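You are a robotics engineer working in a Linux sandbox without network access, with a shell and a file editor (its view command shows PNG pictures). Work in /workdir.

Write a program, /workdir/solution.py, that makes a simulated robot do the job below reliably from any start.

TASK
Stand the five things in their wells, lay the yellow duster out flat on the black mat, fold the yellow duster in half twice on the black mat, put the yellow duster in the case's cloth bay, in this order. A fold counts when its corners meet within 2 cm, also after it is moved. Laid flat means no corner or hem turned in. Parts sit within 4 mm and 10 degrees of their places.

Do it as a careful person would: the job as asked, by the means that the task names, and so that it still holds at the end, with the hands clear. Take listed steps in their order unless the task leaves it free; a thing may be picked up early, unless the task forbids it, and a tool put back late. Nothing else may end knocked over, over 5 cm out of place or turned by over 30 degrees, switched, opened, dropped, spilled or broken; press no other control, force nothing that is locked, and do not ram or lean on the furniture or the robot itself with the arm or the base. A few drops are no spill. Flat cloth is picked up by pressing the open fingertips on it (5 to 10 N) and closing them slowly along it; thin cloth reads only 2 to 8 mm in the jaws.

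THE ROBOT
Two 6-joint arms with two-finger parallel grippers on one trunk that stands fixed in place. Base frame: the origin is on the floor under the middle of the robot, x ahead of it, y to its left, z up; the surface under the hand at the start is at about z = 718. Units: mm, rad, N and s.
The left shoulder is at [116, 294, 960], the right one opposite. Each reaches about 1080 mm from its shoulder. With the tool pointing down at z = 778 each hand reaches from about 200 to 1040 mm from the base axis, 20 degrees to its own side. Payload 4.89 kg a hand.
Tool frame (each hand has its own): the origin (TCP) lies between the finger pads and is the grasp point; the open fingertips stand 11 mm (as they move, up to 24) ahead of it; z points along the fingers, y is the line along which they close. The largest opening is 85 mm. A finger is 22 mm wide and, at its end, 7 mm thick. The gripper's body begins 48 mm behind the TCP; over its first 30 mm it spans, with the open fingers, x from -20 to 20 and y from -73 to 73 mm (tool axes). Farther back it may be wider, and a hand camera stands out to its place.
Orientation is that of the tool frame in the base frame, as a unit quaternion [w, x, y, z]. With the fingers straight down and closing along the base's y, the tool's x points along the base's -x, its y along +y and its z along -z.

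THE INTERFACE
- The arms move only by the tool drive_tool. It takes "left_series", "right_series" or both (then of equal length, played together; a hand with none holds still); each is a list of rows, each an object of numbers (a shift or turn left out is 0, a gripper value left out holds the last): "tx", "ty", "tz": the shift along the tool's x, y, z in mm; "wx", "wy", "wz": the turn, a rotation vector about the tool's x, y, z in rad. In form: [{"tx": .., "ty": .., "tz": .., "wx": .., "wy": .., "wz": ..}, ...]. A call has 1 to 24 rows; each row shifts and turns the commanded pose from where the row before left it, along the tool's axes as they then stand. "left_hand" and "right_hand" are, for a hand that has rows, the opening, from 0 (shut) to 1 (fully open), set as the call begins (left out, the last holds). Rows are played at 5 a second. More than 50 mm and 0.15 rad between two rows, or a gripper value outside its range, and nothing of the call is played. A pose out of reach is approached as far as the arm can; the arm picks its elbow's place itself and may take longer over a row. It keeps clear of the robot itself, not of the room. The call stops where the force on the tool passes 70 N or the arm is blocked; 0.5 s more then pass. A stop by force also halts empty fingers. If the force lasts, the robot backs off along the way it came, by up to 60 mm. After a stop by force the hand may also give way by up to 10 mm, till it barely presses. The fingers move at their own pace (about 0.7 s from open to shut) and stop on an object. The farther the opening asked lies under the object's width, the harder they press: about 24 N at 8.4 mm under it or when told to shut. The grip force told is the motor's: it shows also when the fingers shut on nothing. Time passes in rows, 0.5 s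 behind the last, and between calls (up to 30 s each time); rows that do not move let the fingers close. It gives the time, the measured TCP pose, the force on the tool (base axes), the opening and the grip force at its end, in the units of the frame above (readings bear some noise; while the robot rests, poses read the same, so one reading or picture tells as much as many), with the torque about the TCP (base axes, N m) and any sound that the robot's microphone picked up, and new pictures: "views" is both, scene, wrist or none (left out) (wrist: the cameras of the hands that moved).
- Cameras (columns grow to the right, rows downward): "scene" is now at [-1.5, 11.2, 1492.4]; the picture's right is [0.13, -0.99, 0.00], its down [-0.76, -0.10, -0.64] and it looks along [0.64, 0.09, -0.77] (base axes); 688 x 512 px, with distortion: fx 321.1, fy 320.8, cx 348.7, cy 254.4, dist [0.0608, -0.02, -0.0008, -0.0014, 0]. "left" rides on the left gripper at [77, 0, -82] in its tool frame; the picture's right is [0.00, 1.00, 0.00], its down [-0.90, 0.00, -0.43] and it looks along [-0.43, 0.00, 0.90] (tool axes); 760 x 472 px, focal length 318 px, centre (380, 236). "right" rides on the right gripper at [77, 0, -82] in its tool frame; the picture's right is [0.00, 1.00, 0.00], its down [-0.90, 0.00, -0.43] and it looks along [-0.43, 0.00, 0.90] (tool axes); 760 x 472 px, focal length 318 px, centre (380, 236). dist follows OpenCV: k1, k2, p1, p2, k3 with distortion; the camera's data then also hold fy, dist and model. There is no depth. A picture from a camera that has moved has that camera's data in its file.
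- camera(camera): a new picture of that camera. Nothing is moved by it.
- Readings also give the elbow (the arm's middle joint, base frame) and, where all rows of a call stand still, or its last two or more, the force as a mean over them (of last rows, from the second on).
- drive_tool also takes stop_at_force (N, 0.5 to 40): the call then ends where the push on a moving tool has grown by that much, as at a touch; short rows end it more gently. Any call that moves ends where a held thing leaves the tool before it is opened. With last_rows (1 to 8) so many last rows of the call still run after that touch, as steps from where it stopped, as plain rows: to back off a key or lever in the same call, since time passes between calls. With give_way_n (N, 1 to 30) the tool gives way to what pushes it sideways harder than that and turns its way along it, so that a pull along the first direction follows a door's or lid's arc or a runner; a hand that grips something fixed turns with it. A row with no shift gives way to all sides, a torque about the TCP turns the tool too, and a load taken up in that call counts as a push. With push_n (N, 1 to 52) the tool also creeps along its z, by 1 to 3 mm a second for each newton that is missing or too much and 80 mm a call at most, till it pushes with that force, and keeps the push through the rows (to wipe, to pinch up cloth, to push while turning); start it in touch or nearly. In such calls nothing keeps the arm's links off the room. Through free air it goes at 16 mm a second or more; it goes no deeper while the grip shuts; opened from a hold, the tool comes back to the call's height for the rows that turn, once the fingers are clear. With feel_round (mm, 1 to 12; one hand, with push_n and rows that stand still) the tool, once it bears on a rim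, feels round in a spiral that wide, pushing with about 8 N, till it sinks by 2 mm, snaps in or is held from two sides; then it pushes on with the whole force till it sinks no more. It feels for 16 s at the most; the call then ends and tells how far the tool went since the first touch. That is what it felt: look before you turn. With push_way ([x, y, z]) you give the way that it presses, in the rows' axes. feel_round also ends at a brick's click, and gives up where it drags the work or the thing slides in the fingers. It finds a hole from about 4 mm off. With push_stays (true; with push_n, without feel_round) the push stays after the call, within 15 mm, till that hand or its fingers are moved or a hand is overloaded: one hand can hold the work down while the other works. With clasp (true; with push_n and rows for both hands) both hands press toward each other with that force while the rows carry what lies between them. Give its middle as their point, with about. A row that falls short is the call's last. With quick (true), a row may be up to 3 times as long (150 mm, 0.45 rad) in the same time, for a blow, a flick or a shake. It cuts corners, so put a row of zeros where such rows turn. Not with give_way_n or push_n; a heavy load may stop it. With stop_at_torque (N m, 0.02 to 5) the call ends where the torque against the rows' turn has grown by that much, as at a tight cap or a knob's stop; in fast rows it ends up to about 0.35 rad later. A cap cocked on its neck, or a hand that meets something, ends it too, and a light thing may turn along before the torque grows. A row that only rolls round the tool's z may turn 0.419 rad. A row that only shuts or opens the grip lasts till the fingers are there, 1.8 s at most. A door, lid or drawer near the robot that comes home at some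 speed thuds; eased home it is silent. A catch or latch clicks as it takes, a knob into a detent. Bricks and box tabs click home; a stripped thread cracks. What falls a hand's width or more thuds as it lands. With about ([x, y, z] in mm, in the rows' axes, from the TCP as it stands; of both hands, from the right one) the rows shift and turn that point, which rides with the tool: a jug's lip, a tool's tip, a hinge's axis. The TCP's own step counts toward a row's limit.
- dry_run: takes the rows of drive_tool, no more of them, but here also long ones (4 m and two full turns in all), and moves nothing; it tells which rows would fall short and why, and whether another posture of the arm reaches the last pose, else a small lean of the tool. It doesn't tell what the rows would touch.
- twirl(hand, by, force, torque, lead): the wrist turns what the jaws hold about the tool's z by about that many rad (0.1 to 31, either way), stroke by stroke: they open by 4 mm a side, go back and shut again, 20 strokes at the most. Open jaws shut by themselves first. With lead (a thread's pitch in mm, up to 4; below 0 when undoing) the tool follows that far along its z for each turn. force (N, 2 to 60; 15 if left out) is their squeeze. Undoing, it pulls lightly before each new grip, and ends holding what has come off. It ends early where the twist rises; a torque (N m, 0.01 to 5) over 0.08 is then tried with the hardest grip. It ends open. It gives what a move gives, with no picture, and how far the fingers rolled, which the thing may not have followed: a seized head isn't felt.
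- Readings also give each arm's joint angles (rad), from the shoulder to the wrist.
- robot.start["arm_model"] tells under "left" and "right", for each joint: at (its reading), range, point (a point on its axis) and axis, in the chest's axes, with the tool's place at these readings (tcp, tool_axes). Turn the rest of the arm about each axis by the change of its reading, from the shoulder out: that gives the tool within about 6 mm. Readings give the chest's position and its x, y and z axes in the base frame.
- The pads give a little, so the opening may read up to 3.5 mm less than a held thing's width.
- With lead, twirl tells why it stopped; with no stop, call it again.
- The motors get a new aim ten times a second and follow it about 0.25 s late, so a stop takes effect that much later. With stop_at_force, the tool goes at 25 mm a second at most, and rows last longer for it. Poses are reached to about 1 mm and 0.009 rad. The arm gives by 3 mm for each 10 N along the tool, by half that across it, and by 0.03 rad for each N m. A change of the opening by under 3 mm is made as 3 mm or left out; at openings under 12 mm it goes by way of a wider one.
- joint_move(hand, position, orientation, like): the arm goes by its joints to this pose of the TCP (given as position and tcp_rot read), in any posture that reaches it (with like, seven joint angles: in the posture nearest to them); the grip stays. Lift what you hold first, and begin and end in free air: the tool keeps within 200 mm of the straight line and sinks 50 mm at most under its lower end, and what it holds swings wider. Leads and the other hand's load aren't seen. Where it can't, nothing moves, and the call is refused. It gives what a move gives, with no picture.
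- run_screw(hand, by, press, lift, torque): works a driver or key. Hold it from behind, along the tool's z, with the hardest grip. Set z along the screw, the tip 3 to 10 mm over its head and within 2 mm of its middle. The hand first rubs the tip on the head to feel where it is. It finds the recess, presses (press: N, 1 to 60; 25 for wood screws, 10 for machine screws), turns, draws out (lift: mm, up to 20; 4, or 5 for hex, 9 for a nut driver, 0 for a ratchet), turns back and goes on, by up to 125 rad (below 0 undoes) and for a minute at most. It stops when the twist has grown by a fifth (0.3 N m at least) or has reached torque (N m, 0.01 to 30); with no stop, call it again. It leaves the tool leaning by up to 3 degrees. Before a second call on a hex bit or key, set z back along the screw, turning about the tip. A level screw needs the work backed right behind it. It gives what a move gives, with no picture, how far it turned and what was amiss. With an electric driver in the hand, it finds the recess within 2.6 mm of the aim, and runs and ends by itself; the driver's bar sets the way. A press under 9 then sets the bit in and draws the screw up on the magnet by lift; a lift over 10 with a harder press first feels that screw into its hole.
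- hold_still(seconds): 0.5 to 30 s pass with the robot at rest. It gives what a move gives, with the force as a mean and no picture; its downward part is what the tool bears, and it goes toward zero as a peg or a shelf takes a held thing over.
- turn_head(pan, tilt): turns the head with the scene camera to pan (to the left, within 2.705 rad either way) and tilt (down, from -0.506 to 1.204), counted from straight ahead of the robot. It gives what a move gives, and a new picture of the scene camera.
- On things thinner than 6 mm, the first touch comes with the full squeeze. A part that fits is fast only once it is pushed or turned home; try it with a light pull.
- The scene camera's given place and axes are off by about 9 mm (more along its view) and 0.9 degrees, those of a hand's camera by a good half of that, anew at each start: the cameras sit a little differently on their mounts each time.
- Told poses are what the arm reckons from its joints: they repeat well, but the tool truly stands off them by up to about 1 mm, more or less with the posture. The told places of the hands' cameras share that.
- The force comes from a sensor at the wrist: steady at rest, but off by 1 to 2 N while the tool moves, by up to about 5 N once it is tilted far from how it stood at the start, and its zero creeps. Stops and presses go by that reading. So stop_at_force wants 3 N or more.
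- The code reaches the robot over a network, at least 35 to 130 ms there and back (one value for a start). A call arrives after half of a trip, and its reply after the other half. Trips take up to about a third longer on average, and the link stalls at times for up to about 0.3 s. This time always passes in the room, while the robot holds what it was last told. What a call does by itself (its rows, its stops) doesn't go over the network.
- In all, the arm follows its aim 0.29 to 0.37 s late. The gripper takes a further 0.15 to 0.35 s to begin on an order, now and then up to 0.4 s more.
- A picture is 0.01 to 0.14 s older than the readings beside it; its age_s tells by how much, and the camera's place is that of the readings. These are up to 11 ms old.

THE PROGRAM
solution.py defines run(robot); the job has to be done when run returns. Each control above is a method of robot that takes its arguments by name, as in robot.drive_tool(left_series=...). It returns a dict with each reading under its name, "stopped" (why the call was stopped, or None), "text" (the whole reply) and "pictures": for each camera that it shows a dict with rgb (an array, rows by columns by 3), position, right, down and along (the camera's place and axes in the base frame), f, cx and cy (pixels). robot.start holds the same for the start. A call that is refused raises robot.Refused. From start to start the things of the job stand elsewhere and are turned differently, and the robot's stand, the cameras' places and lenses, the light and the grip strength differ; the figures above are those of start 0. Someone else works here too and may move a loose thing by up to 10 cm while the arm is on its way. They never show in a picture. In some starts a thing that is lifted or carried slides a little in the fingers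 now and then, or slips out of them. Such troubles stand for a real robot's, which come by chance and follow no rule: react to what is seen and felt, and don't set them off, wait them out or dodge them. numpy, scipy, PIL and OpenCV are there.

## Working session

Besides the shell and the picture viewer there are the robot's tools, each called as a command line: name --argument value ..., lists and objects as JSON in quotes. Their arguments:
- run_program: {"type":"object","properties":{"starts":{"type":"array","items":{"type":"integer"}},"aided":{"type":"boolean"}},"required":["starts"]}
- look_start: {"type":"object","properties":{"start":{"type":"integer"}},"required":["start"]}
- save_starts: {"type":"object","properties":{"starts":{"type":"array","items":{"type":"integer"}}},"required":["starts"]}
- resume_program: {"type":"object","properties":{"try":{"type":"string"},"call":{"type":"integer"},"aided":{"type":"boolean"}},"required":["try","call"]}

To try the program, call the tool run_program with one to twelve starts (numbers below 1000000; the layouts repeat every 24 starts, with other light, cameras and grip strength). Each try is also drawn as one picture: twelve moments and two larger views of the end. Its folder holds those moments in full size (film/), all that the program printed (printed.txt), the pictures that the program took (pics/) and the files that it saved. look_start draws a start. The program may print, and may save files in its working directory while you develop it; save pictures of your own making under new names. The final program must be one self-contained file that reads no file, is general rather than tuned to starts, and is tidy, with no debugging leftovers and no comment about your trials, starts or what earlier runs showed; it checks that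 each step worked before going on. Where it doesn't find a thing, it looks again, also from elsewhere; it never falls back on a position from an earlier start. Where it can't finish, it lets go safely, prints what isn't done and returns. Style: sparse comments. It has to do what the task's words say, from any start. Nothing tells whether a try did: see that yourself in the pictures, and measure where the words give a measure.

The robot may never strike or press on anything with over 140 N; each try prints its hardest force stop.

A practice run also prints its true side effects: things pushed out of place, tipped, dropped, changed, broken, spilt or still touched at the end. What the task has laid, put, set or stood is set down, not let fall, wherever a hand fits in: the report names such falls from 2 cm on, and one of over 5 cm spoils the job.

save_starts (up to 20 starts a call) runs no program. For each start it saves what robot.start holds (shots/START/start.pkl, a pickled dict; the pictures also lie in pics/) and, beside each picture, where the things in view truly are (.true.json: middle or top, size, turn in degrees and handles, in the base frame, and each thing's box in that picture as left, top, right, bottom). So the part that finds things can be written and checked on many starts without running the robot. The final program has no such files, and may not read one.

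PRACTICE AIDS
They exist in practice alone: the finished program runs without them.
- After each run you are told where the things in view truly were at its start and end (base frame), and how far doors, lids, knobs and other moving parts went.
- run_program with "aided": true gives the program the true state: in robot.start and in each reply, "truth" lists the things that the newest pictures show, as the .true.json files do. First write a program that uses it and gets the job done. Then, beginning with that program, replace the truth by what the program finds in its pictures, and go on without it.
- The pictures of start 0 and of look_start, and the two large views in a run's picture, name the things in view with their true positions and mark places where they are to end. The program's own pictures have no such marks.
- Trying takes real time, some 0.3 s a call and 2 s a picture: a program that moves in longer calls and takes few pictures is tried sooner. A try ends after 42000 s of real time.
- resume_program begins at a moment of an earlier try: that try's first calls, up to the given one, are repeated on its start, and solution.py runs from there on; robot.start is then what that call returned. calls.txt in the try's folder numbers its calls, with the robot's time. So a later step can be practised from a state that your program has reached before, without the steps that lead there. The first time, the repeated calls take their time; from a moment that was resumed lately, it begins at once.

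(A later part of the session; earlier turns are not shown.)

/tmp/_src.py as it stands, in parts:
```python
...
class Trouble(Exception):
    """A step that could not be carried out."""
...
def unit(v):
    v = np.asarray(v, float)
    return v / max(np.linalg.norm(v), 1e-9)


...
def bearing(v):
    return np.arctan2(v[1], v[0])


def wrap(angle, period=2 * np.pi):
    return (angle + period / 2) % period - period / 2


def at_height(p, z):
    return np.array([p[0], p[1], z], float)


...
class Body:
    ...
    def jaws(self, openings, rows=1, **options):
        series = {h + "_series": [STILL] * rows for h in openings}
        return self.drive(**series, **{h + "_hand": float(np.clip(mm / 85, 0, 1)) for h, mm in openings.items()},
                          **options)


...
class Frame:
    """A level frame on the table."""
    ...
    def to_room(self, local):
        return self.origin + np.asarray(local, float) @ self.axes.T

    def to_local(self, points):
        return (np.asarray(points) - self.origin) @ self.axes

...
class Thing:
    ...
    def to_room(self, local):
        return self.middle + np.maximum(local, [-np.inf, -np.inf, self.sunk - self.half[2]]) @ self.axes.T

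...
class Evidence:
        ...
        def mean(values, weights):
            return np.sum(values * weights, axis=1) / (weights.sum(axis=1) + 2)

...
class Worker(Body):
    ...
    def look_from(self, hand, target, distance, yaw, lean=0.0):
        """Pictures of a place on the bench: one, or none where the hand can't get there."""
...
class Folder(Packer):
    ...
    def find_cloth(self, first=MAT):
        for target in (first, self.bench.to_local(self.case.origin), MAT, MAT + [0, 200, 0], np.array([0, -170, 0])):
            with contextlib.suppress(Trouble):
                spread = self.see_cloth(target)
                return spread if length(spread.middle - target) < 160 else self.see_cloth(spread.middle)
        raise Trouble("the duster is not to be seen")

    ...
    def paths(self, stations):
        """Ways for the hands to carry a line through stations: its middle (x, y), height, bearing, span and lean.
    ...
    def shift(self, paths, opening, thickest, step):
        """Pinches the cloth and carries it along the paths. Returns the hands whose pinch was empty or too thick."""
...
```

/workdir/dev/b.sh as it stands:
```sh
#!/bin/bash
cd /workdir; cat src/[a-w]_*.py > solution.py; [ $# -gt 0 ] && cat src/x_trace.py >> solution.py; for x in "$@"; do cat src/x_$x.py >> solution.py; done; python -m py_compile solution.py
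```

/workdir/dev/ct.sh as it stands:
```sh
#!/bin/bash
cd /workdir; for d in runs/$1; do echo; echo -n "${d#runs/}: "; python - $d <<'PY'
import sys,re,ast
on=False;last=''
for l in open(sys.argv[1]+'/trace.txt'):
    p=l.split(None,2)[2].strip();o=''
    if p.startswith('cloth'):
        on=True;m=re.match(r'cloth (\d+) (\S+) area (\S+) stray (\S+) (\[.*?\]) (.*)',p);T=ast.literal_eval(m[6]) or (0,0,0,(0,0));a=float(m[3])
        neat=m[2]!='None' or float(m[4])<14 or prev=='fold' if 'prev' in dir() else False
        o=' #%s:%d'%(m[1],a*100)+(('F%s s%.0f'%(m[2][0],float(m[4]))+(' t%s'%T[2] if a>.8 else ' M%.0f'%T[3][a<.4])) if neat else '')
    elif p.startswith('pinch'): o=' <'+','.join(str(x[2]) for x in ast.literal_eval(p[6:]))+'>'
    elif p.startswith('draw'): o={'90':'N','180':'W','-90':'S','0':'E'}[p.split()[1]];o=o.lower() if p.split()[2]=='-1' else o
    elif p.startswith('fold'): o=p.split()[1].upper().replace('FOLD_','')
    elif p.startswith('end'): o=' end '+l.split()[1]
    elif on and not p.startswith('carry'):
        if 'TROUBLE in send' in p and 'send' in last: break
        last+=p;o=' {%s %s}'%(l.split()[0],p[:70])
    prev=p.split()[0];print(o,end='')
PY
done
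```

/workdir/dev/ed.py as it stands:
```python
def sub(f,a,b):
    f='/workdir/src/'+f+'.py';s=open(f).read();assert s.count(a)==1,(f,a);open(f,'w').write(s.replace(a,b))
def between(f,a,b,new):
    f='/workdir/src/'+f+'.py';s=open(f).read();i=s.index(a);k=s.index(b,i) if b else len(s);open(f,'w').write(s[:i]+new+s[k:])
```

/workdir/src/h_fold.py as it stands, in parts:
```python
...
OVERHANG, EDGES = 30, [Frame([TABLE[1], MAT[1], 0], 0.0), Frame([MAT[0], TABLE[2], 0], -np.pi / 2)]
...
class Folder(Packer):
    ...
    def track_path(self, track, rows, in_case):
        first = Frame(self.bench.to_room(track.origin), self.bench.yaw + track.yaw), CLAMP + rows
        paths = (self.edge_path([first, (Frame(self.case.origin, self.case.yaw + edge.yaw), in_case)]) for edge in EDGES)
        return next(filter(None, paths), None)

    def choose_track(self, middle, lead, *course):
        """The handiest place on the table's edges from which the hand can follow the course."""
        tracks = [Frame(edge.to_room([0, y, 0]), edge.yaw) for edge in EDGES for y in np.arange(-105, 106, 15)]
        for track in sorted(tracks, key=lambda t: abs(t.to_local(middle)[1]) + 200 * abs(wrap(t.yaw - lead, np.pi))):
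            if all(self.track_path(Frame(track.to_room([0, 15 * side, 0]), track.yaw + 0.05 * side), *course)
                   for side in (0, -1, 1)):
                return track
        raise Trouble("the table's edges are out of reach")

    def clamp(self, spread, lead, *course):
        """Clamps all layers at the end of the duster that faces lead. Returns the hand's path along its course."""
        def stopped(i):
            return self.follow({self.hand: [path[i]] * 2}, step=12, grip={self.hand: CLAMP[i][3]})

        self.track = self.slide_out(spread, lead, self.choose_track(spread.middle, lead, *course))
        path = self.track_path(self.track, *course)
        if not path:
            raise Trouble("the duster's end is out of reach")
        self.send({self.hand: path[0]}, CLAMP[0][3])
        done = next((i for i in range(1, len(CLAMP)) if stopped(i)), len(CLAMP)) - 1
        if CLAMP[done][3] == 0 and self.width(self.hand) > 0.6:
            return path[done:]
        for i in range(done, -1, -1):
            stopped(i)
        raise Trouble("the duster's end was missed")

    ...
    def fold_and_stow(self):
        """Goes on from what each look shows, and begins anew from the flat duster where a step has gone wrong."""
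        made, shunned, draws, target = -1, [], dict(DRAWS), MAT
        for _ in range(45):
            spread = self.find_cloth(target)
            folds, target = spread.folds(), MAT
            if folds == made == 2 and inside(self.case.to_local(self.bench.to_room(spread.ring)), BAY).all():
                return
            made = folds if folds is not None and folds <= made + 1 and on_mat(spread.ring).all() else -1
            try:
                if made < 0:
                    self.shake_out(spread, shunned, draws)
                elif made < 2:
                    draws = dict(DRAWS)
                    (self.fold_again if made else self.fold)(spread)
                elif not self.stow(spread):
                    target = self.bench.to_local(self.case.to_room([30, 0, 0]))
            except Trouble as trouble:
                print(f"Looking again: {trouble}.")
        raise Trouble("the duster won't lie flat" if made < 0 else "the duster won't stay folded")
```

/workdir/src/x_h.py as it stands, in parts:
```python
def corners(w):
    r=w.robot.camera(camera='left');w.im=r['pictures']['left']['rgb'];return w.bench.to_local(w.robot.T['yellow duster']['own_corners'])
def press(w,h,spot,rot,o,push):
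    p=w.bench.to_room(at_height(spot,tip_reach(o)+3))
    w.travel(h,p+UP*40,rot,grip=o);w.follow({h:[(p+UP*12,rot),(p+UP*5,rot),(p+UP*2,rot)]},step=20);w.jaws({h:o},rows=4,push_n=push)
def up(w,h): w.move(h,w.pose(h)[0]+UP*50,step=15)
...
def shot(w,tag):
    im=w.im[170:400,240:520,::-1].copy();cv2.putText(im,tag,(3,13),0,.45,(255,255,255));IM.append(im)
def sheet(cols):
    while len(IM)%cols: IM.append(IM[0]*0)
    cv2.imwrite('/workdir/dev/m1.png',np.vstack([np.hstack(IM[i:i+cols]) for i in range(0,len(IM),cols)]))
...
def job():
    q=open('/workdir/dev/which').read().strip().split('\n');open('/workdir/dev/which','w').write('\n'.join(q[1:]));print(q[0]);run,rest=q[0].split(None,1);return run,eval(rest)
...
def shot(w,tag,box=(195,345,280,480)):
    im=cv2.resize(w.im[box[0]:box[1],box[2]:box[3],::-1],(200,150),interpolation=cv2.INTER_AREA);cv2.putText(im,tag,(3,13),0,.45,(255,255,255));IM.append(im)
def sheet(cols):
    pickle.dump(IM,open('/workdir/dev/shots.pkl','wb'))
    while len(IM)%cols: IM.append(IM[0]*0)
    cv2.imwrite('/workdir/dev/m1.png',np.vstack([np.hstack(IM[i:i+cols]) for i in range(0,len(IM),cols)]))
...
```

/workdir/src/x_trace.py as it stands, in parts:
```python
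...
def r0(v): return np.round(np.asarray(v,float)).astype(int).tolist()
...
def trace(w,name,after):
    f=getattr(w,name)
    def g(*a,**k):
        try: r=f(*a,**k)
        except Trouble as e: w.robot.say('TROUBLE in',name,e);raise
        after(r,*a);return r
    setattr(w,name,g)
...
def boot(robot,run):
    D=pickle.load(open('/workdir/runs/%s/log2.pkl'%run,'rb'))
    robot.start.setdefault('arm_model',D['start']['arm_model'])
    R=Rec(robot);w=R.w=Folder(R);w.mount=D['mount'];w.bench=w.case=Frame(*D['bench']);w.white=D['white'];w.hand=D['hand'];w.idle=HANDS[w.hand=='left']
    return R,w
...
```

```bash
cd /workdir && python - <<'E'
exec(open('dev/ed.py').read())
between('h_fold','    def choose_track(','    def clamp','''    def choose_track(self, middle, lead, *course):
        """The handiest place on the table's edges from which the hand can follow the course."""
        efforts = {}
        for edge, y in itertools.product(EDGES, np.arange(-105, 106, 21)):
            track = Frame(edge.to_room([0, y, 0]), edge.yaw)
            path = self.track_path(track, *course)
            if path and all(self.track_path(Frame(track.to_room([0, 15 * side, 0]), edge.yaw + 0.05 * side), *course)
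                            for side in (-1, 1)):
                splay, swing = path[0][1][:, 2] @ self.bench.axes @ edge.axes[:, 1], wrap(edge.yaw - lead, np.pi)
                efforts[track] = np.abs([track.to_local(middle)[1], 250 * splay, 130 * swing]).sum()
        if not efforts:
            raise Trouble("the table's edges are out of reach")
        return min(efforts, key=efforts.get)

''')
s=open('dev/ct.sh').read()
s=s.replace("T[3][a<.4]","T[3][a<.33]").replace("    elif p.startswith('end')","    elif p.startswith('carry aimed'): o=' aim'+p[12:].split(' [[')[0].replace(' ','')\n    elif p.startswith('end')")
open('dev/ct.sh','w').write(s)
E
sed -i 's/for _ in range(45):/for _ in range(22):/' src/h_fold.py; dev/b.sh all
```

```text
(no output)
```

run_program --starts '[5,11,3006,3007,3008,3009]' --aided true

```text
start 5: the program ran to its end; ended at 1794 s after 808 calls; force stops 0; side effects: none; picture: runs/073_start5/film.png
truly, at the start (base frame, mm): brass slide middle [828.0, 479.0, 746.0], turned 26.0 degrees; fret paste tin middle [807.0, 389.0, 748.0], turned 176.0 degrees; pocket tuner middle [641.0, 182.0, 751.0], turned -132.0 degrees; gloss cleaner bottle middle [675.0, 233.0, 770.0], turned -123.0 degrees; string oil bottle middle [623.0, 127.0, 762.0], turned -153.0 degrees; yellow duster middle [626.0, -118.0, 735.0], its own corners [[565.0, -161.0, 717.0], [635.0, -106.0, 717.0], [752.0, -70.0, 717.0], [596.0, -171.0, 728.0]], 27% lying open; black mat top [556.0, -129.0, 716.0], turned 47.0 degrees; case's cloth bay top [831.0, 114.0, 733.0], turned -133.0 degrees; coiled lead middle [848.0, -534.0, 1126.0], turned -43.0 degrees; care case job board middle [836.0, 204.0, 722.0], turned -133.0 degrees
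truly, at the end (base frame, mm): brass slide middle [921.0, 228.0, 770.0], turned 55.0 degrees; fret paste tin middle [969.0, 279.0, 760.0], turned 166.0 degrees; pocket tuner middle [900.0, 302.0, 763.0], turned -133.0 degrees; gloss cleaner bottle middle [1027.0, 227.0, 782.0], turned -165.0 degrees; string oil bottle middle [979.0, 177.0, 774.0], turned -83.0 degrees; yellow duster middle [533.0, -110.0, 719.0], its own corners [[317.0, -105.0, 724.0], [534.0, -322.0, 734.0], [754.0, -103.0, 717.0], [535.0, 105.0, 728.0]], 94% lying open; black mat top [556.0, -129.0, 716.0], turned 47.0 degrees; case's cloth bay top [831.0, 114.0, 733.0], turned -133.0 degrees; coiled lead middle [848.0, -534.0, 1126.0], turned -43.0 degrees; plectrum middle [635.0, 743.0, 756.0], turned -95.0 degrees; pick dish middle [647.0, 754.0, 761.0], turned 47.0 degrees; plectrum middle [653.0, 769.0, 756.0], turned -95.0 degrees; coiled lead middle [837.0, -401.0, 1276.0], turned -133.0 degrees
truly, parts that move: cassette winder crank turns from 0 (shut) to 360 (open) degrees: -0 at the start, -0 to -0 on the way, -0 at the end
Looking again: the tuner was missed.
Looking again: the duster won't slide to the table's edge.
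Stopped: the duster won't lie flat. Not done: flatten, fold and stow the duster.

start 11: the program ran to its end; ended at 1842 s after 771 calls; force stops 0; side effects: none; picture: runs/073_start11/film.png
truly, at the start (base frame, mm): brass slide middle [801.0, 341.0, 743.0], turned 139.0 degrees; fret paste tin middle [794.0, 245.0, 745.0], turned -162.0 degrees; pocket tuner middle [627.0, 123.0, 748.0], turned -37.0 degrees; gloss cleaner bottle middle [745.0, 301.0, 755.0], turned -143.0 degrees; string oil bottle middle [866.0, 424.0, 739.0], turned 9.0 degrees; yellow duster middle [637.0, -133.0, 729.0], its own corners [[562.0, -153.0, 713.0], [644.0, -126.0, 719.0], [787.0, -113.0, 713.0], [596.0, -231.0, 713.0]], 32% lying open; black mat top [572.0, -159.0, 713.0], turned 42.0 degrees; case's cloth bay top [865.0, 61.0, 730.0], turned -138.0 degrees; care case job board middle [878.0, 151.0, 719.0], turned -138.0 degrees; coiled lead middle [830.0, -452.0, 1273.0], turned -138.0 degrees
truly, at the end (base frame, mm): brass slide middle [965.0, 168.0, 767.0], turned 128.0 degrees; fret paste tin middle [1018.0, 214.0, 757.0], turned 97.0 degrees; pocket tuner middle [950.0, 244.0, 760.0], turned 43.0 degrees; gloss cleaner bottle middle [1070.0, 159.0, 779.0], turned -164.0 degrees; string oil bottle middle [1018.0, 112.0, 771.0], turned 173.0 degrees; yellow duster middle [458.0, -10.0, 716.0], its own corners [[461.0, 100.0, 715.0], [464.0, 93.0, 701.0], [470.0, 83.0, 733.0], [474.0, 85.0, 732.0]], 27% lying open; black mat top [572.0, -159.0, 713.0], turned 42.0 degrees; case's cloth bay top [865.0, 61.0, 730.0], turned -138.0 degrees; coiled lead middle [830.0, -586.0, 1123.0], turned -48.0 degrees; coiled lead middle [830.0,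 -452.0, 1273.0], turned -138.0 degrees; plectrum middle [721.0, 705.0, 752.0], turned -100.0 degrees; pick dish middle [734.0, 715.0, 758.0], turned 42.0 degrees
truly, parts that move: cassette winder crank turns from 0 (shut) to 360 (open) degrees: -0 at the start, -0 to -0 on the way, -0 at the end
Looking again: the duster won't slide to the table's edge.
Looking again: the duster won't slide to the table's edge.
Stopped: the duster won't lie flat. Not done: flatten, fold and stow the duster.

start 3006: the program ran to its end; ended at 1371 s after 602 calls; force stops 0; side effects: none; picture: runs/073_start3006/film.png
truly, at the start (base frame, mm): brass slide middle [748.0, 344.0, 759.0], turned 105.0 degrees; fret paste tin middle [751.0, 439.0, 749.0], turned -124.0 degrees; pocket tuner middle [972.0, 607.0, 740.0], turned 58.0 degrees; gloss cleaner bottle middle [616.0, 314.0, 772.0], turned 50.0 degrees; string oil bottle middle [837.0, 454.0, 763.0], turned 14.0 degrees; yellow duster middle [569.0, 52.0, 736.0], its own corners [[507.0, -15.0, 718.0], [573.0, 61.0, 729.0], [674.0, 140.0, 718.0], [564.0, -18.0, 719.0]], 29% lying open; black mat top [590.0, 17.0, 717.0], turned 44.0 degrees; case's cloth bay top [874.0, 249.0, 734.0], turned -136.0 degrees
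truly, at the end (base frame, mm): brass slide middle [969.0, 359.0, 771.0], turned 156.0 degrees; fret paste tin middle [1020.0, 410.0, 761.0], turned -154.0 degrees; pocket tuner middle [951.0, 434.0, 764.0], turned 44.0 degrees; gloss cleaner bottle middle [1074.0, 355.0, 784.0], turned 50.0 degrees; string oil bottle middle [1024.0, 306.0, 775.0], turned 36.0 degrees; yellow duster middle [603.0, -17.0, 723.0], its own corners [[647.0, 53.0, 718.0], [404.0, 5.0, 725.0], [619.0, -209.0, 719.0], [758.0, -33.0, 729.0]], 70% lying open; black mat top [590.0, 17.0, 717.0], turned 44.0 degrees; case's cloth bay top [874.0, 249.0, 734.0], turned -136.0 degrees; coiled lead middle [865.0, -399.0, 1127.0], turned -46.0 degrees
truly, parts that move: cassette winder crank turns from 0 (shut) to 360 (open) degrees: -0 at the start, -0 to -0 on the way, -0 at the end
Looking again: the duster won't slide to the table's edge.
Stopped: the duster won't lie flat. Not done: flatten, fold and stow the duster.

start 3007: the program ran to its end; ended at 1621 s after 705 calls; force stops 0; side effects: none; picture: runs/073_start3007/film.png
truly, at the start (base frame, mm): brass slide middle [944.0, 596.0, 753.0], turned -49.0 degrees; fret paste tin middle [898.0, 520.0, 755.0], turned -7.0 degrees; pocket tuner middle [983.0, 537.0, 746.0], turned -78.0 degrees; gloss cleaner bottle middle [744.0, 409.0, 778.0], turned 110.0 degrees; string oil bottle middle [711.0, 250.0, 769.0], turned -127.0 degrees; yellow duster middle [624.0, 10.0, 741.0], its own corners [[560.0, -54.0, 724.0], [627.0, 29.0, 724.0], [729.0, 54.0, 724.0], [630.0, -83.0, 725.0]], 29% lying open; black mat top [593.0, -24.0, 723.0], turned 45.0 degrees; case's cloth bay top [876.0, 209.0, 740.0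], turned -135.0 degrees; care case job board middle [885.0, 300.0, 729.0], turned -135.0 degrees; hand microphone middle [858.0, 711.0, 778.0], turned 48.0 degrees
truly, at the end (base frame, mm): brass slide middle [970.0, 319.0, 777.0], turned -130.0 degrees; fret paste tin middle [1021.0, 369.0, 767.0], turned -17.0 degrees; pocket tuner middle [952.0, 395.0, 770.0], turned -135.0 degrees; gloss cleaner bottle middle [1076.0, 316.0, 790.0], turned 89.0 degrees; string oil bottle middle [1026.0, 267.0, 781.0], turned -85.0 degrees; yellow duster middle [568.0, -12.0, 728.0], its own corners [[565.0, 200.0, 724.0], [452.0, 51.0, 724.0], [604.0, -156.0, 724.0], [780.0, -22.0, 725.0]], 81% lying open; black mat top [593.0, -24.0, 723.0], turned 45.0 degrees; case's cloth bay top [876.0, 209.0, 740.0], turned -135.0 degrees; coiled lead middle [869.0, -439.0, 1133.0], turned -45.0 degrees
truly, parts that move: cassette winder crank turns from 0 (shut) to 360 (open) degrees: -0 at the start, -0 to -0 on the way, -0 at the end
Looking again: the duster won't slide to the table's edge.
Stopped: the duster won't lie flat. Not done: flatten, fold and stow the duster.

start 3008: the program ran to its end; ended at 1706 s after 720 calls; force stops 0; side effects: none; picture: runs/073_start3008/film.png
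truly, at the start (base frame, mm): brass slide middle [916.0, 573.0, 752.0], turned 122.0 degrees; fret paste tin middle [745.0, 400.0, 754.0], turned -136.0 degrees; pocket tuner middle [822.0, 425.0, 757.0], turned 30.0 degrees; gloss cleaner bottle middle [898.0, 470.0, 776.0], turned 37.0 degrees; string oil bottle middle [625.0, 233.0, 768.0], turned -177.0 degrees; yellow duster middle [650.0, -35.0, 740.0], its own corners [[575.0, -93.0, 723.0], [655.0, -34.0, 726.0], [780.0, 25.0, 723.0], [629.0, -103.0, 723.0]], 30% lying open; black mat top [618.0, -60.0, 722.0], turned 50.0 degrees; case's cloth bay top [880.0, 196.0, 739.0], turned -130.0 degrees; coiled lead middle [929.0, -450.0, 1132.0], turned -40.0 degrees; coiled lead middle [911.0, -317.0, 1282.0], turned -130.0 degrees; care case job board middle [881.0, 287.0, 728.0], turned -130.0 degrees
truly, at the end (base frame, mm): brass slide middle [965.0, 313.0, 776.0], turned 69.0 degrees; fret paste tin middle [1010.0, 368.0, 766.0], turned -146.0 degrees; pocket tuner middle [940.0, 388.0, 769.0], turned 50.0 degrees; gloss cleaner bottle middle [1070.0, 319.0, 788.0], turned 46.0 degrees; string oil bottle middle [1024.0, 266.0, 780.0], turned -175.0 degrees; yellow duster middle [671.0, 6.0, 735.0], its own corners [[577.0, -67.0, 732.0], [732.0, -27.0, 723.0], [722.0, -42.0, 723.0], [610.0, -115.0, 749.0]], 30% lying open; black mat top [618.0, -60.0, 722.0], turned 50.0 degrees; case's cloth bay top [880.0, 196.0, 739.0], turned -130.0 degrees; plectrum middle [653.0, 815.0, 762.0], turned -92.0 degrees
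truly, parts that move: cassette winder crank turns from 0 (shut) to 360 (open) degrees: -0 at the start, -0 to -0 on the way, -0 at the end
Looking again: the duster won't slide to the table's edge.
Looking again: the duster won't slide to the table's edge.
Stopped: the duster won't lie flat. Not done: flatten, fold and stow the duster.

start 3009: the program ran to its end; ended at 1618 s after 711 calls; force stops 0; side effects: none; picture: runs/073_start3009/film.png
truly, at the start (base frame, mm): brass slide middle [736.0, 505.0, 769.0], turned -48.0 degrees; fret paste tin middle [958.0, 671.0, 747.0], turned 134.0 degrees; pocket tuner middle [695.0, 440.0, 762.0], turned -158.0 degrees; gloss cleaner bottle middle [593.0, 404.0, 770.0], turned 106.0 degrees; string oil bottle middle [811.0, 482.0, 773.0], turned 139.0 degrees; yellow duster middle [654.0, 95.0, 745.0], its own corners [[581.0, 72.0, 728.0], [646.0, 124.0, 732.0], [777.0, 127.0, 728.0], [638.0, 14.0, 729.0]], 32% lying open; black mat top [595.0, 69.0, 727.0], turned 48.0 degrees; case's cloth bay top [864.0, 318.0, 744.0], turned -132.0 degrees; care case job board middle [868.0, 409.0, 733.0], turned -132.0 degrees; care case middle [911.0, 370.0, 755.0], turned -132.0 degrees
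truly, at the end (base frame, mm): brass slide middle [952.0, 434.0, 781.0], turned -68.0 degrees; fret paste tin middle [1000.0, 487.0, 771.0], turned 114.0 degrees; pocket tuner middle [931.0, 508.0, 774.0], turned -132.0 degrees; gloss cleaner bottle middle [1058.0, 437.0, 794.0], turned 86.0 degrees; string oil bottle middle [1012.0, 384.0, 785.0], turned -178.0 degrees; yellow duster middle [485.0, -55.0, 731.0], its own corners [[578.0, -46.0, 751.0], [578.0, -59.0, 745.0], [596.0, -49.0, 730.0], [569.0, -48.0, 732.0]], 26% lying open; black mat top [595.0, 69.0, 727.0], turned 48.0 degrees; case's cloth bay top [864.0, 318.0, 744.0], turned -132.0 degrees
truly, parts that move: cassette winder crank turns from 0 (shut) to 360 (open) degrees: -0 at the start, -0 to -0 on the way, -0 at the end
Looking again: the duster won't slide to the table's edge.
Looking again: the duster won't slide to the table's edge.
Stopped: the duster won't stay folded. Not done: flatten, fold and stow the duster.
```

```bash
cd /workdir && dev/ct.sh '073_*'
```

```text
073_start11:  #1:32 <2.4>N #2:44 <6.1,2.0>S #3:44 <2.4,2.4>w #4:100F0 s6 t16 <2.7,2.4>FOLD #5:51F1 s5 M5 #6:44FN s5 M18 <2.7> aim[0,6]AGAIN #7:26F2 s5 M14 #8:19FN s7 M13 #9:19FN s6 M20 #10:19FN s7 M12 #11:19FN s6 M18 {314 TROUBLE in clamp the duster won't slide to the table's edge} {314 TROUBLE in stow the duster won't slide to the table's edge} #12:19FN s6 M18 #13:19FN s6 M18 <7.1>W #14:18FN s5 M26 #15:18FN s5 M26 <2.7>N #16:18FN s5 M17 #17:18FN s4 M17 <2.0>N #18:37 <3.1>N #19:38 <2.4>W #20:69 <2.0,2.0>S #21:86FN s9 t20 <2.4,2.4>W #22:98 <2.4,2.4>S #23:98 <2.7,2.4>N #24:100 <2.4,2.4>W #25:100 <2.7,2.4>n #26:102F0 s6 t17 <2.7,2.4>FOLD #27:52F1 s4 M9 #28:45FN s3 M11 <2.7> aim[-1,3]AGAIN #29:26F2 s4 M22 #30:19FN s4 M24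 #31:19FN s4 M37 #32:19FN s4 M23 #33:19FN s4 M39 {710 TROUBLE in clamp the duster won't slide to the table's edge} {710 TROUBLE in stow the duster won't slide to the table's edge} #34:19FN s4 M39 #35:19FN s3 M39 <3.1,2.4>N #36:20FN s8 M35 #37:21FN s8 M35 <2.7>N end t1842/2724
073_start3006:  #1:29 <2.0>N #2:41 <2.4,8.0>W #3:39 <2.4>W #4:49 {164 STOP row 1 (right hand): the held thing left the tool; the comma [1.0,} <2.8,2.4>S #5:49 <3.6>N #6:49 <2.4>W #7:51 <2.4,2.0>S #8:82 <2.4,2.4>W #9:98F0 s4 t13 <2.8,2.8>FOLD #10:51F1 s2 M7 #11:44FN s2 M9 <2.8> aim[-1,1]AGAIN #12:26F2 s4 M18 #13:19FN s5 M18 #14:18FN s4 M19 #15:19FN s6 M17 #16:18FN s5 M19 {389 TROUBLE in clamp the duster won't slide to the table's edge} {389 TROUBLE in stow the duster won't slide to the table's edge} #17:18FN s4 M19 <10.4>W #18:20FN s7 M21 <4.8,3.2>S #19:19FN s5 M24 <0.0>W #20:19FN s5 M23 <3.6>W #21:27 <2.4,10.8>N #22:27 <2.4>N #23:43 <2.4>W #24:44 <2.4>W #25:51 <2.4,2.4>S #26:62 <2.8,2.4>S #27:63 <2.4,2.4>N end t1371/1991
073_start3007:  #1:29 <2.4>N #2:55 <4.0,2.4>S #3:56 <2.4>W #4:56 <2.4,2.4>s #5:66 <2.4,2.4>S #6:99F0 s8 t16 <3.2,3.2>FOLD #7:51F1 s7 M14 #8:44FN s7 M14 <3.2> aim[-3,1]AGAIN #9:27F2 s8 M31 #10:20FN s6 M31 <4.0>STOW #11:27FN s9 M41 <2.8>N #12:33FN s14 M30 #13:27FN s9 M48 <2.4>N #14:31 <2.4>N #15:47 <2.8,2.4>S #16:47 <2.4,2.4>S #17:90 <2.4,2.4>N #18:98F0 s5 t19 <2.4,2.8>FOLD #19:51F1 s4 M6 #20:44FN s2 M6 <2.8> aim[3,13]AGAIN #21:27F2 s9 M23 #22:19FN s10 M22 #23:20FN s9 M21 #24:19FN s9 M22 #25:20FN s9 M21 {605 TROUBLE in clamp the duster won't slide to the table's edge} {605 TROUBLE in stow the duster won't slide to the table's edge} #26:20FN s8 M21 <4.8,3.6>S #27:18FN s7 M26 <2.0>W #28:51 <4.0>N #29:50 <2.4>N #30:52 <2.4,2.4>S end t1621/2390
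073_start3008:  #1:30 <2.4>N #2:39 <2.0,2.4>S #3:37 <2.0,2.0>N #4:95 <2.4,2.8>S #5:98F0 s8 t15 <2.4,2.4>FOLD #6:51F1 s7 M21 #7:44FN s5 M21 <2.4> aim[-6,3]AGAIN #8:26F2 s5 M29 #9:19FN s4 M29 #10:19FN s4 M26 #11:19FN s4 M27 #12:19FN s3 M30 {324 TROUBLE in clamp the duster won't slide to the table's edge} {324 TROUBLE in stow the duster won't slide to the table's edge} #13:19FN s6 M30 #14:19FN s3 M30 <6.9,2.4>W #15:21FN s10 M24 <3.2>W #16:21FN s10 M16 <4.3>N #17:37 <4.8>W #18:37 <2.0>W #19:41 <2.4,2.0>s #20:65 <2.4,2.0>S #21:99F0 s6 t25 <2.4,2.4>FOLD #22:51F1 s4 M22 #23:44FN s2 M24 <2.4> aim[-3,5]AGAIN #24:26F2 s9 M15 #25:19FN s10 M15 #26:19FN s8 M16 #27:20FN s10 M15 #28:19FN s8 M16 {620 TROUBLE in clamp the duster won't slide to the table's edge} {620 TROUBLE in stow the duster won't slide to the table's edge} #29:19FN s10 M16 <3.6>W #30:22FN s6 M16 <7.6>N #31:21FN s5 M17 <3.2>N #32:26FN s9 M126 <2.4>W #33:30 <2.8>N end t1706/2670
073_start3009:  #1:34 <2.3>N #2:48 <2.3>W #3:60 <2.3,2.3>S #4:73FN s6 M243 <2.3,2.3>S #5:96 <2.3,2.3>S #6:99F0 s5 t12 <2.7,2.7>FOLD #7:51F1 s4 M5 #8:44FN s3 M12 <9.9> aim[2,5]AGAIN #9:26F2 s4 M11 #10:19FN s4 M11 #11:19FN s4 M12 #12:18FN s4 M12 #13:19FN s3 M12 {348 TROUBLE in clamp the duster won't slide to the table's edge} {348 TROUBLE in stow the duster won't slide to the table's edge} #14:19FN s4 M12 <4.6,3.0>W #15:21FN s5 M19 <3.4>W #16:21 <2.7>W #17:21 <2.7>W #18:21 <2.7>N #19:38FN s13 M58 <2.3,2.7>S #20:37 <2.3,2.3>S #21:35 <2.7,3.4>N #22:36 <2.3>N #23:54 <2.3,2.3>W #24:74 <2.3,2.3>S #25:97F0 s9 t17 <3.0,2.3>FOLD #26:51F1 s4 M26 #27:44FN s3 M26 <12.2> aim[2,2]AGAIN #28:26F2 s3 M25 #29:19FN s3 M25 #30:19FN s4 M26 #31:19FN s4 M28 #32:19FN s3 M28 {708 TROUBLE in clamp the duster won't slide to the table's edge} {708 TROUBLE in stow the duster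 won't slide to the table's edge} end t1618/2519
073_start5:  #1:27 <2.0>N #2:43 <2.4,2.4>W #3:92 <2.4,2.4>S #4:99F0 s4 t11 <2.4,2.4>FOLD #5:51F1 s6 M32 #6:45FN s6 M29 <2.7> aim[2,4]AGAIN #7:26F2 s7 M30 #8:20FN s6 M30 #9:20FN s6 M34 #10:19FN s6 M34 <4.1>STOW #11:26FN s15 M190 <4.8,3.2>S #12:26 #13:24FN s13 M173 <2.4>W #14:30 <2.4>W #15:44 <2.7,2.7>N #16:45 <2.4,2.0>N #17:98F0 s4 t11 <2.4,2.4>FOLD #18:50F1 s5 M10 #19:44FN s5 M10 <3.2> aim[2,-3]AGAIN #20:26F2 s8 M24 #21:19FN s9 M24 #22:19FN s10 M25 #23:19FN s8 M23 #24:19FN s9 M24 {616 TROUBLE in clamp the duster won't slide to the table's edge} {616 TROUBLE in stow the duster won't slide to the table's edge} #25:19FN s7 M24 #26:19FN s9 M24 <8.3>W #27:18FN s11 M35 #28:18FN s9 M35 <7.1>W #29:17FN s9 M37 #30:17FN s10 M37 <2.4>W #31:38 <2.7,2.4>S #32:36 <2.4>N #33:46 <2.4>W #34:37 <2.0,2.4>N #35:71 <2.0,2.4>S end t1794/2729
```

```bash
cd /workdir; cat > dev/fe.py <<'E'
import sys,re,ast,glob,numpy as np
for d in sorted(glob.glob('/workdir/runs/'+sys.argv[1])):
  print(d.split('start')[1])
  for l in open(d+'/trace.txt'):
    p=l.split(None,2)[2].strip()
    if p.startswith('cloth'):
        m=re.match(r'cloth (\d+) (\S+) area (\S+) stray (\S+) (\[.*?\]) (.*)',p);T=ast.literal_eval(m[6])
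        if T and m[2] in sys.argv[2]: print(' ',l.split()[0],'#'+m[1],'F'+m[2],m[5].replace(' ',''),str(T[0]).replace(' ','').replace('],[',' ')[2:-2],'t',T[2])
E
python dev/fe.py '073_*' 012; cat dev/z2.py
```

```text
11
  176 #4 F0 [320,315,314,309] -167,-165,1 144,-157,0 138,155,1 -164,139,16 t 16
  197 #5 F1 [320,159,319,157] -153,-47,3 160,-44,2 165,-44,0 -152,-45,0 t 12
  241 #7 F2 [163,159,160,161] -122,-30,2 -115,-24,11 -115,-27,12 -121,-30,0 t 18
  572 #26 F0 [318,320,315,317] -177,-135,8 -152,176,17 153,164,12 134,-147,0 t 17
  593 #27 F1 [323,159,320,161] -157,-49,8 -154,-47,0 162,-44,0 153,-44,2 t 14
  637 #29 F2 [162,160,163,164] -128,-30,6 -124,-32,0 -117,-30,21 -115,-30,17 t 21
3006
  255 #9 F0 [310,315,316,306] -165,-147,4 -165,156,6 149,167,6 147,-147,1 t 13
  276 #10 F1 [318,158,320,159] -160,-50,3 -157,-48,2 162,-46,1 154,-47,2 t 11
  317 #12 F2 [161,159,160,162] 2,-61,2 5,-59,1 9,-51,15 9,-52,11 t 15
3007
  237 #6 F0 [316,313,313,314] 152,-179,1 158,122,16 -156,128,1 -158,-183,2 t 16
  258 #7 F1 [322,159,318,159] 157,-41,2 155,-43,1 -163,-37,1 -157,-50,1 t 16
  299 #9 F2 [171,165,160,161] 5,-6,18 19,-8,20 -5,-5,1 1,-18,1 t 22
  470 #18 F0 [314,314,310,311] -158,166,1 -155,-148,1 153,-142,3 144,169,3 t 19
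  491 #19 F1 [320,160,316,158] -159,-46,4 -156,-51,5 159,-50,6 156,-48,3 t 12
  532 #21 F2 [169,160,160,164] 7,-6,4 14,-11,3 1,3,2 23,5,8 t 26
3008
  190 #5 F0 [311,314,312,313] 149,-184,1 -152,-172,15 -161,127,2 147,127,5 t 15
  211 #6 F1 [320,158,317,159] 158,-44,4 -149,-36,17 -159,-44,1 155,-41,3 t 17
  252 #8 F2 [163,162,162,158] 5,-27,19 5,-26,16 -5,-33,1 21,-30,13 t 19
  485 #21 F0 [308,313,317,314] 155,-184,2 148,129,1 -162,124,1 -134,-187,25 t 25
  506 #22 F1 [319,158,318,158] 154,-45,5 157,-40,5 -160,-42,1 -151,-44,21 t 21
  547 #24 F2 [167,159,160,166] -7,-29,13 5,-26,13 0,-34,1 2,-38,8 t 24
3009
  213 #6 F0 [316,314,312,313] 159,128,1 155,-184,2 -155,-182,1 -152,129,2 t 12
  234 #7 F1 [321,158,318,158] 158,-47,1 154,-46,3 -161,-45,4 -159,-46,3 t 12
  275 #9 F2 [163,159,159,162] 5,-47,10 3,-45,8 5,-55,3 6,-53,1 t 16
  573 #25 F0 [312,310,313,305] 156,126,2 149,-174,2 -151,-186,1 -150,127,1 t 17
  594 #26 F1 [324,158,314,159] 160,-44,4 153,-43,4 -159,-49,14 -136,-36,15 t 18
  635 #28 F2 [164,159,161,159] 19,-48,23 13,-34,19 9,-58,15 29,-44,11 t 26
5
  228 #4 F0 [311,315,314,311] -152,-182,2 -151,130,1 165,126,1 157,-183,1 t 11
  249 #5 F1 [320,156,316,164] -160,-50,1 -168,-19,1 150,-39,1 156,-42,2 t 24
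  293 #7 F2 [159,163,164,164] -193,-28,1 -164,-20,1 -168,-40,13 -170,-25,14 t 33
  476 #17 F0 [315,311,305,313] -161,169,4 -161,-144,9 151,-140,1 143,170,8 t 11
  497 #18 F1 [318,158,315,157] -156,-43,1 -156,-45,11 159,-46,2 157,-38,1 t 15
  541 #20 F2 [158,156,166,164] -187,-34,1 -189,-34,9 -178,-25,10 -168,-30,15 t 18
exec(open('/workdir/dev/lib.py').read())
# z2.py cols scale half run:k ...
cols,k,half=int(sys.argv[1]),float(sys.argv[2]),int(sys.argv[3]);ims=[]
for a in sys.argv[4:]:
    run,n=a.split(':');run=run.replace('_','_start')
    for name,V,F,white,T in logs2(run):
        if name==a:
            C=F.to_local(T['own_corners']);m=F.to_local(T['centre']);v=V()[min(1,len(V())-1)]
            t=np.arange(-half,half,1/k);im=v.sample(v.rgb.astype(np.float32),F.grid(m[0]+t,m[1]-t,5))
            im=np.uint8(np.clip((im-60)*255/(np.percentile(im[...,0],99)-60),0,255))[...,::-1].copy()
            for i,c in enumerate(C):
                u=(int((c[0]-m[0]+half)*k),int((m[1]-c[1]+half)*k));cv2.circle(im,u,3,[(0,0,255),(255,0,0),(255,0,255),(255,255,0)][i],-1)
            cv2.putText(im,a+' z'+str(C[:,2].round().astype(int)),(3,13),0,.45,(255,255,255));ims.append(im)
while len(ims)%cols: ims.append(ims[0]*0)
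cv2.imwrite('/workdir/dev/m1.png',np.vstack([np.hstack(ims[i:i+cols]) for i in range(0,len(ims),cols)]))
```

```bash
cd /workdir && python dev/z2.py 4 1.25 110 073_11:7 073_11:29 073_3006:12 073_3007:9 073_3007:21 073_3009:9 073_5:20 073_3008:8 && cp dev/m1.png dev/m2.png && python dev/z2.py 4 0.8 180 073_3008:5 073_3008:21 073_3009:25 073_5:4 073_3008:6 073_3008:22 073_3009:26 073_5:5
```

```text
(no output)
```

View /workdir/dev/m2.png

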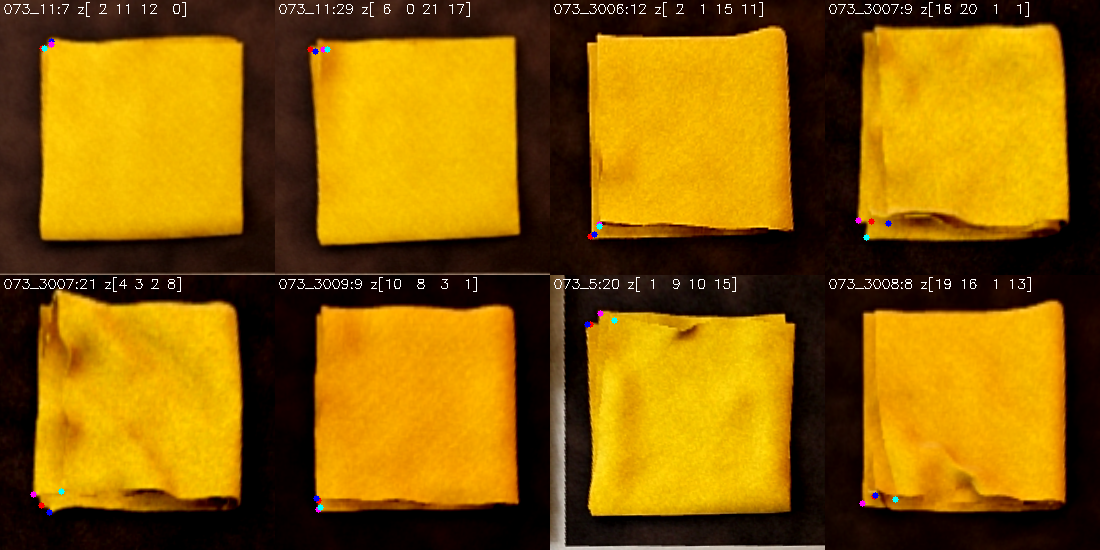

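View /workdir/dev/m1.png

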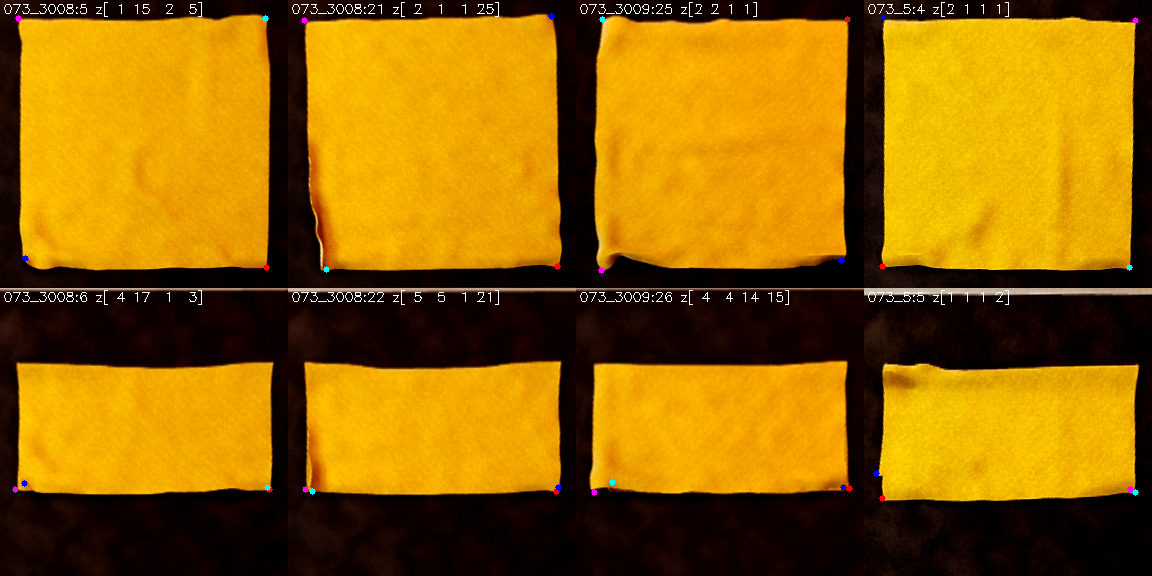

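```bash
cd /workdir && cat > dev/t38.py <<'E'
import sys,re,ast,glob,numpy as np
out=[]
for d in sorted(sum([glob.glob('/workdir/runs/%s_*'%r) for r in sys.argv[1:]],[])):
  F=None;P=None
  for l in open(d+'/trace.txt'):
    p=l.split(None,2)[2].strip()
    if p.startswith('pinch'): P=ast.literal_eval(p[6:])
    if p.startswith('cloth'):
        m=re.match(r'cloth (\d+) (\S+) area (\S+) stray (\S+) (\[.*?\]) (.*)',p);T=ast.literal_eval(m[6])
        if not T: continue
        C=np.array(T[0],float)
        if F is not None and P and len(P)==2 and float(m[3])<.6:
            for h,q,wd in P:
                i,k=min([(0,1),(1,2),(2,3),(3,0)],key=lambda e:np.linalg.norm((F[e[0]]+F[e[1]])[:2]/2-q[:2]))
                u=F[k]-F[i]
                if u[1]-u[0]<0: i,k,u=k,i,-u
                L=np.linalg.norm(u);u/=L;v=np.array([0,1,0]) if np.ptp(C[:,0])>200 else np.array([-1,0,0])
                out.append((round((q-(F[i]+F[k])/2)@u),round((C[k]-C[i])@v),round(L),wd,h))
        F=C if m[2]=='0' else None;P=None
a=np.array([o[:3] for o in out]);print(len(a),'off sd',a[:,0].mean().round(1),a[:,0].std().round(1));print(sorted(a[:,1].tolist()));print([o for o in out if abs(o[1])>8])
E
python dev/t38.py 037 051 073
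```

```text
146 off sd 1.1 2.9
[-10, -8, -6, -4, -4, -4, -4, -3, -3, -2, -2, -2, -2, -2, -2, -1, -1, -1, -1, -1, -1, -1, 0, 0, 0, 0, 0, 0, 0, 0, 0, 0, 0, 1, 1, 1, 1, 1, 1, 1, 1, 1, 1, 1, 2, 2, 2, 2, 2, 2, 2, 2, 2, 2, 2, 2, 2, 2, 2, 2, 2, 2, 2, 2, 2, 2, 2, 2, 2, 2, 2, 2, 2, 2, 2, 2, 3, 3, 3, 3, 3, 3, 3, 3, 3, 3, 3, 3, 3, 3, 3, 3, 3, 3, 3, 3, 3, 3, 3, 3, 3, 3, 4, 4, 4, 4, 4, 4, 4, 4, 4, 4, 4, 4, 4, 4, 4, 5, 5, 5, 5, 5, 5, 5, 5, 5, 6, 6, 6, 6, 6, 6, 7, 7, 7, 8, 8, 10, 13, 13, 13, 14, 16, 26, 31, 35]
[(4, 35, 306, 4.3, 'r'), (8, 13, 301, 2.6, 'l'), (-4, -10, 301, 2.6, 'r'), (3, 14, 310, 2.7, 'r'), (3, 26, 309, 2.7, 'l'), (1, 10, 310, 3.3, 'r'), (13, 16, 280, 3.2, 'l'), (3, 13, 311, 3.2, 'l'), (4, 13, 313, 3.0, 'l'), (2, 31, 312, 2.4, 'l')]
```

```bash
cd /workdir && cat > dev/t39.py <<'E'
import sys,re,ast,glob,numpy as np,collections
out=collections.defaultdict(list)
for d in sorted(sum([glob.glob('/workdir/runs/%s_*'%r) for r in sys.argv[1:]],[])):
  F=None;first=True
  for l in open(d+'/trace.txt'):
    p=l.split(None,2)[2].strip()
    if p.startswith('draw'): dr=p[5:]
    if p.startswith('cloth'):
        m=re.match(r'cloth (\d+) (\S+) area (\S+) stray (\S+) (\[.*?\]) (.*)',p);T=ast.literal_eval(m[6])
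        if not T: continue
        if F and float(m[3])<.6: out[first,dr].append('%s:%s z%d s%.0f M%.0f'%(d.split('/')[-1].replace('start',''),*F,T[3][0]) if first else 'z%d,M%.0f'%(F[1],T[3][0]));first=False
        F=(l.split()[0],max(c[2] for c in T[0]),float(m[4])) if m[2]=='0' else None
for k,v in sorted(out.items()): print(k,*v,sep='; ')
E
python dev/t39.py 037 051 073
```

```text
(False, '-90 1'); z21,M20; z12,M17; z8,M5; z13,M18; z5,M38; z5,M5; z14,M8; z25,M22; z2,M26
(False, '180 -1'); z15,M15; z21,M6; z19,M12; z11,M27; z14,M7; z11,M12
(False, '180 1'); z14,M12; z18,M20; z17,M13; z5,M24; z19,M24; z5,M10; z24,M19; z8,M13; z11,M10; z16,M11; z7,M11; z8,M5
(False, '90 -1'); z16,M7; z9,M11; z18,M22; z17,M9
(False, '90 1'); z15,M12; z21,M17; z3,M8; z19,M26; z20,M16; z14,M13; z16,M16; z15,M8; z12,M9; z22,M29; z3,M6; z9,M10
(True, '-90 1'); 037_100:284 z17 s9 M11; 037_1001:262 z6 s5 M8; 037_1002:236 z14 s5 M5; 037_1004:887 z8 s5 M6; 037_1008:212 z3 s4 M5; 037_119:272 z6 s5 M16; 037_2013:322 z2 s5 M6; 051_3003:153 z4 s9 M5; 051_3004:150 z18 s3 M21; 073_3007:237 z16 s8 M14; 073_3008:190 z15 s8 M21; 073_3009:213 z2 s5 M5; 073_5:228 z2 s4 M32
(True, '180 -1'); 037_2021:419 z15 s4 M13; 051_2021:260 z15 s4 M9; 073_11:176 z16 s6 M5
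(True, '180 1'); 037_107:318 z28 s9 M8; 037_2005:146 z1 s6 M17; 051_1004:292 z3 s3 M4; 051_3000:284 z12 s4 M4; 051_3002:184 z11 s7 M14; 051_3005:176 z9 s5 M8; 073_3006:255 z6 s4 M7
(True, '90 -1'); 051_47:316 z9 s9 M10
(True, '90 1'); 037_1006:240 z16 s6 M8; 037_2016:249 z19 s9 M4; 051_1002:142 z3 s6 M6; 051_1006:245 z4 s4 M6; 051_119:215 z1 s8 M10; 051_3001:262 z12 s4 M6
```

```bash
cd /workdir && cat >> src/x_h.py <<'E'
def iron(w,spot,ang,steps=(25,42,56,68),push=4,h='left'):
    P=next(w.paths([(*spot[:2],27,ang+np.pi/2,0,0)]*2));h=list(P)[0]
    w.press(P,0)
    for o in steps: w.jaws({h:o},rows=3,push_n=push)
    up(w,h)
def close(w,i,tag):
    C=corners(w);v=w.look_from('left',at_height(C[i],0),170,bearing(C[i]-C.mean(0))+np.pi/2,0.5) or w.look_from('left',at_height(C[i],0),170,bearing(C[i]-C.mean(0))-np.pi/2,0.3)
    C=corners(w);shot(w,tag+' z%.0f'%C[i,2],(120,330,240,520));print(tag,r0(C[i]),end='; ')
E
cat > src/x_e2.py <<'E'
def run(robot):
    run,i=job();R,w=boot(robot,run);w.find_cloth();close(w,i,'before')
    def dia(i): C=corners(w);return C[i],unit(at_height(C[i]-C.mean(0),0))
    c,u=dia(i);iron(w,c-u*28,bearing(u));close(w,i,'iron')
    c,u=dia(i);iron(w,c-u*8,bearing(u),(0,0),15);close(w,i,'press')
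    for k in((i+1)%4,(i+3)%4):
        c,u=dia(k);P=next(w.paths([(*(c-np.sign(u)*[18,8,0])[:2],z,0,0,0) for z in(26,70,48)]));w.shift(P,50,30,30);close(w,k,'pinched')
        c,u=dia(k);iron(w,c-u*28,bearing(u));close(w,k,'iron')
    sheet(4)
E
dev/b.sh h e2; rm -f dev/shots.pkl; echo "073_start3008 1" > dev/which; python dev/mock.py 073_start3008 190 2>&1 | tail -3 | cut -c1-200
```

```text
073_start3008 1
before [214, -204, 15]; iron [214, -204, 15]; press [214, -204, 15]; pinched [205, 96, 2]; iron [205, 96, 2]; pinched [515, -215, 1]; iron [515, -215, 1]; 
```

resume_program --try "073_start3008" --call 190 --aided true

```text
start 3008: the program ran to its end; ended at 602 s after 108 calls; force stops 0; side effects: none; picture: runs/074_start3008/film.png
truly, at the start (base frame, mm): brass slide middle [916.0, 573.0, 752.0], turned 122.0 degrees; fret paste tin middle [745.0, 400.0, 754.0], turned -136.0 degrees; pocket tuner middle [822.0, 425.0, 757.0], turned 30.0 degrees; gloss cleaner bottle middle [898.0, 470.0, 776.0], turned 37.0 degrees; string oil bottle middle [625.0, 233.0, 768.0], turned -177.0 degrees; yellow duster middle [650.0, -35.0, 740.0], its own corners [[575.0, -93.0, 723.0], [655.0, -34.0, 726.0], [780.0, 25.0, 723.0], [629.0, -103.0, 723.0]], 30% lying open; black mat top [618.0, -60.0, 722.0], turned 50.0 degrees; case's cloth bay top [880.0, 196.0, 739.0], turned -130.0 degrees; coiled lead middle [929.0, -450.0, 1132.0], turned -40.0 degrees; coiled lead middle [911.0, -317.0, 1282.0], turned -130.0 degrees; care case job board middle [881.0, 287.0, 728.0], turned -130.0 degrees
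truly, at the end (base frame, mm): brass slide middle [965.0, 313.0, 776.0], turned 69.0 degrees; fret paste tin middle [1010.0, 368.0, 766.0], turned -146.0 degrees; pocket tuner middle [940.0, 388.0, 769.0], turned 50.0 degrees; gloss cleaner bottle middle [1070.0, 319.0, 788.0], turned 46.0 degrees; string oil bottle middle [1024.0, 266.0, 780.0], turned -175.0 degrees; yellow duster middle [590.0, -20.0, 724.0], its own corners [[365.0, -9.0, 723.0], [603.0, 188.0, 734.0], [813.0, -30.0, 723.0], [584.0, -235.0, 726.0]], 99% lying open; black mat top [618.0, -60.0, 722.0], turned 50.0 degrees; case's cloth bay top [880.0, 196.0, 739.0], turned -130.0 degrees
073_start3008 1
before [214, -204, 15]; iron [200, -221, 15]; press [200, -222, 12]; pinched [192, 104, 2]; iron [179, 120, 1]; pinched [477, -237, 1]; iron [491, -257, 1];
```

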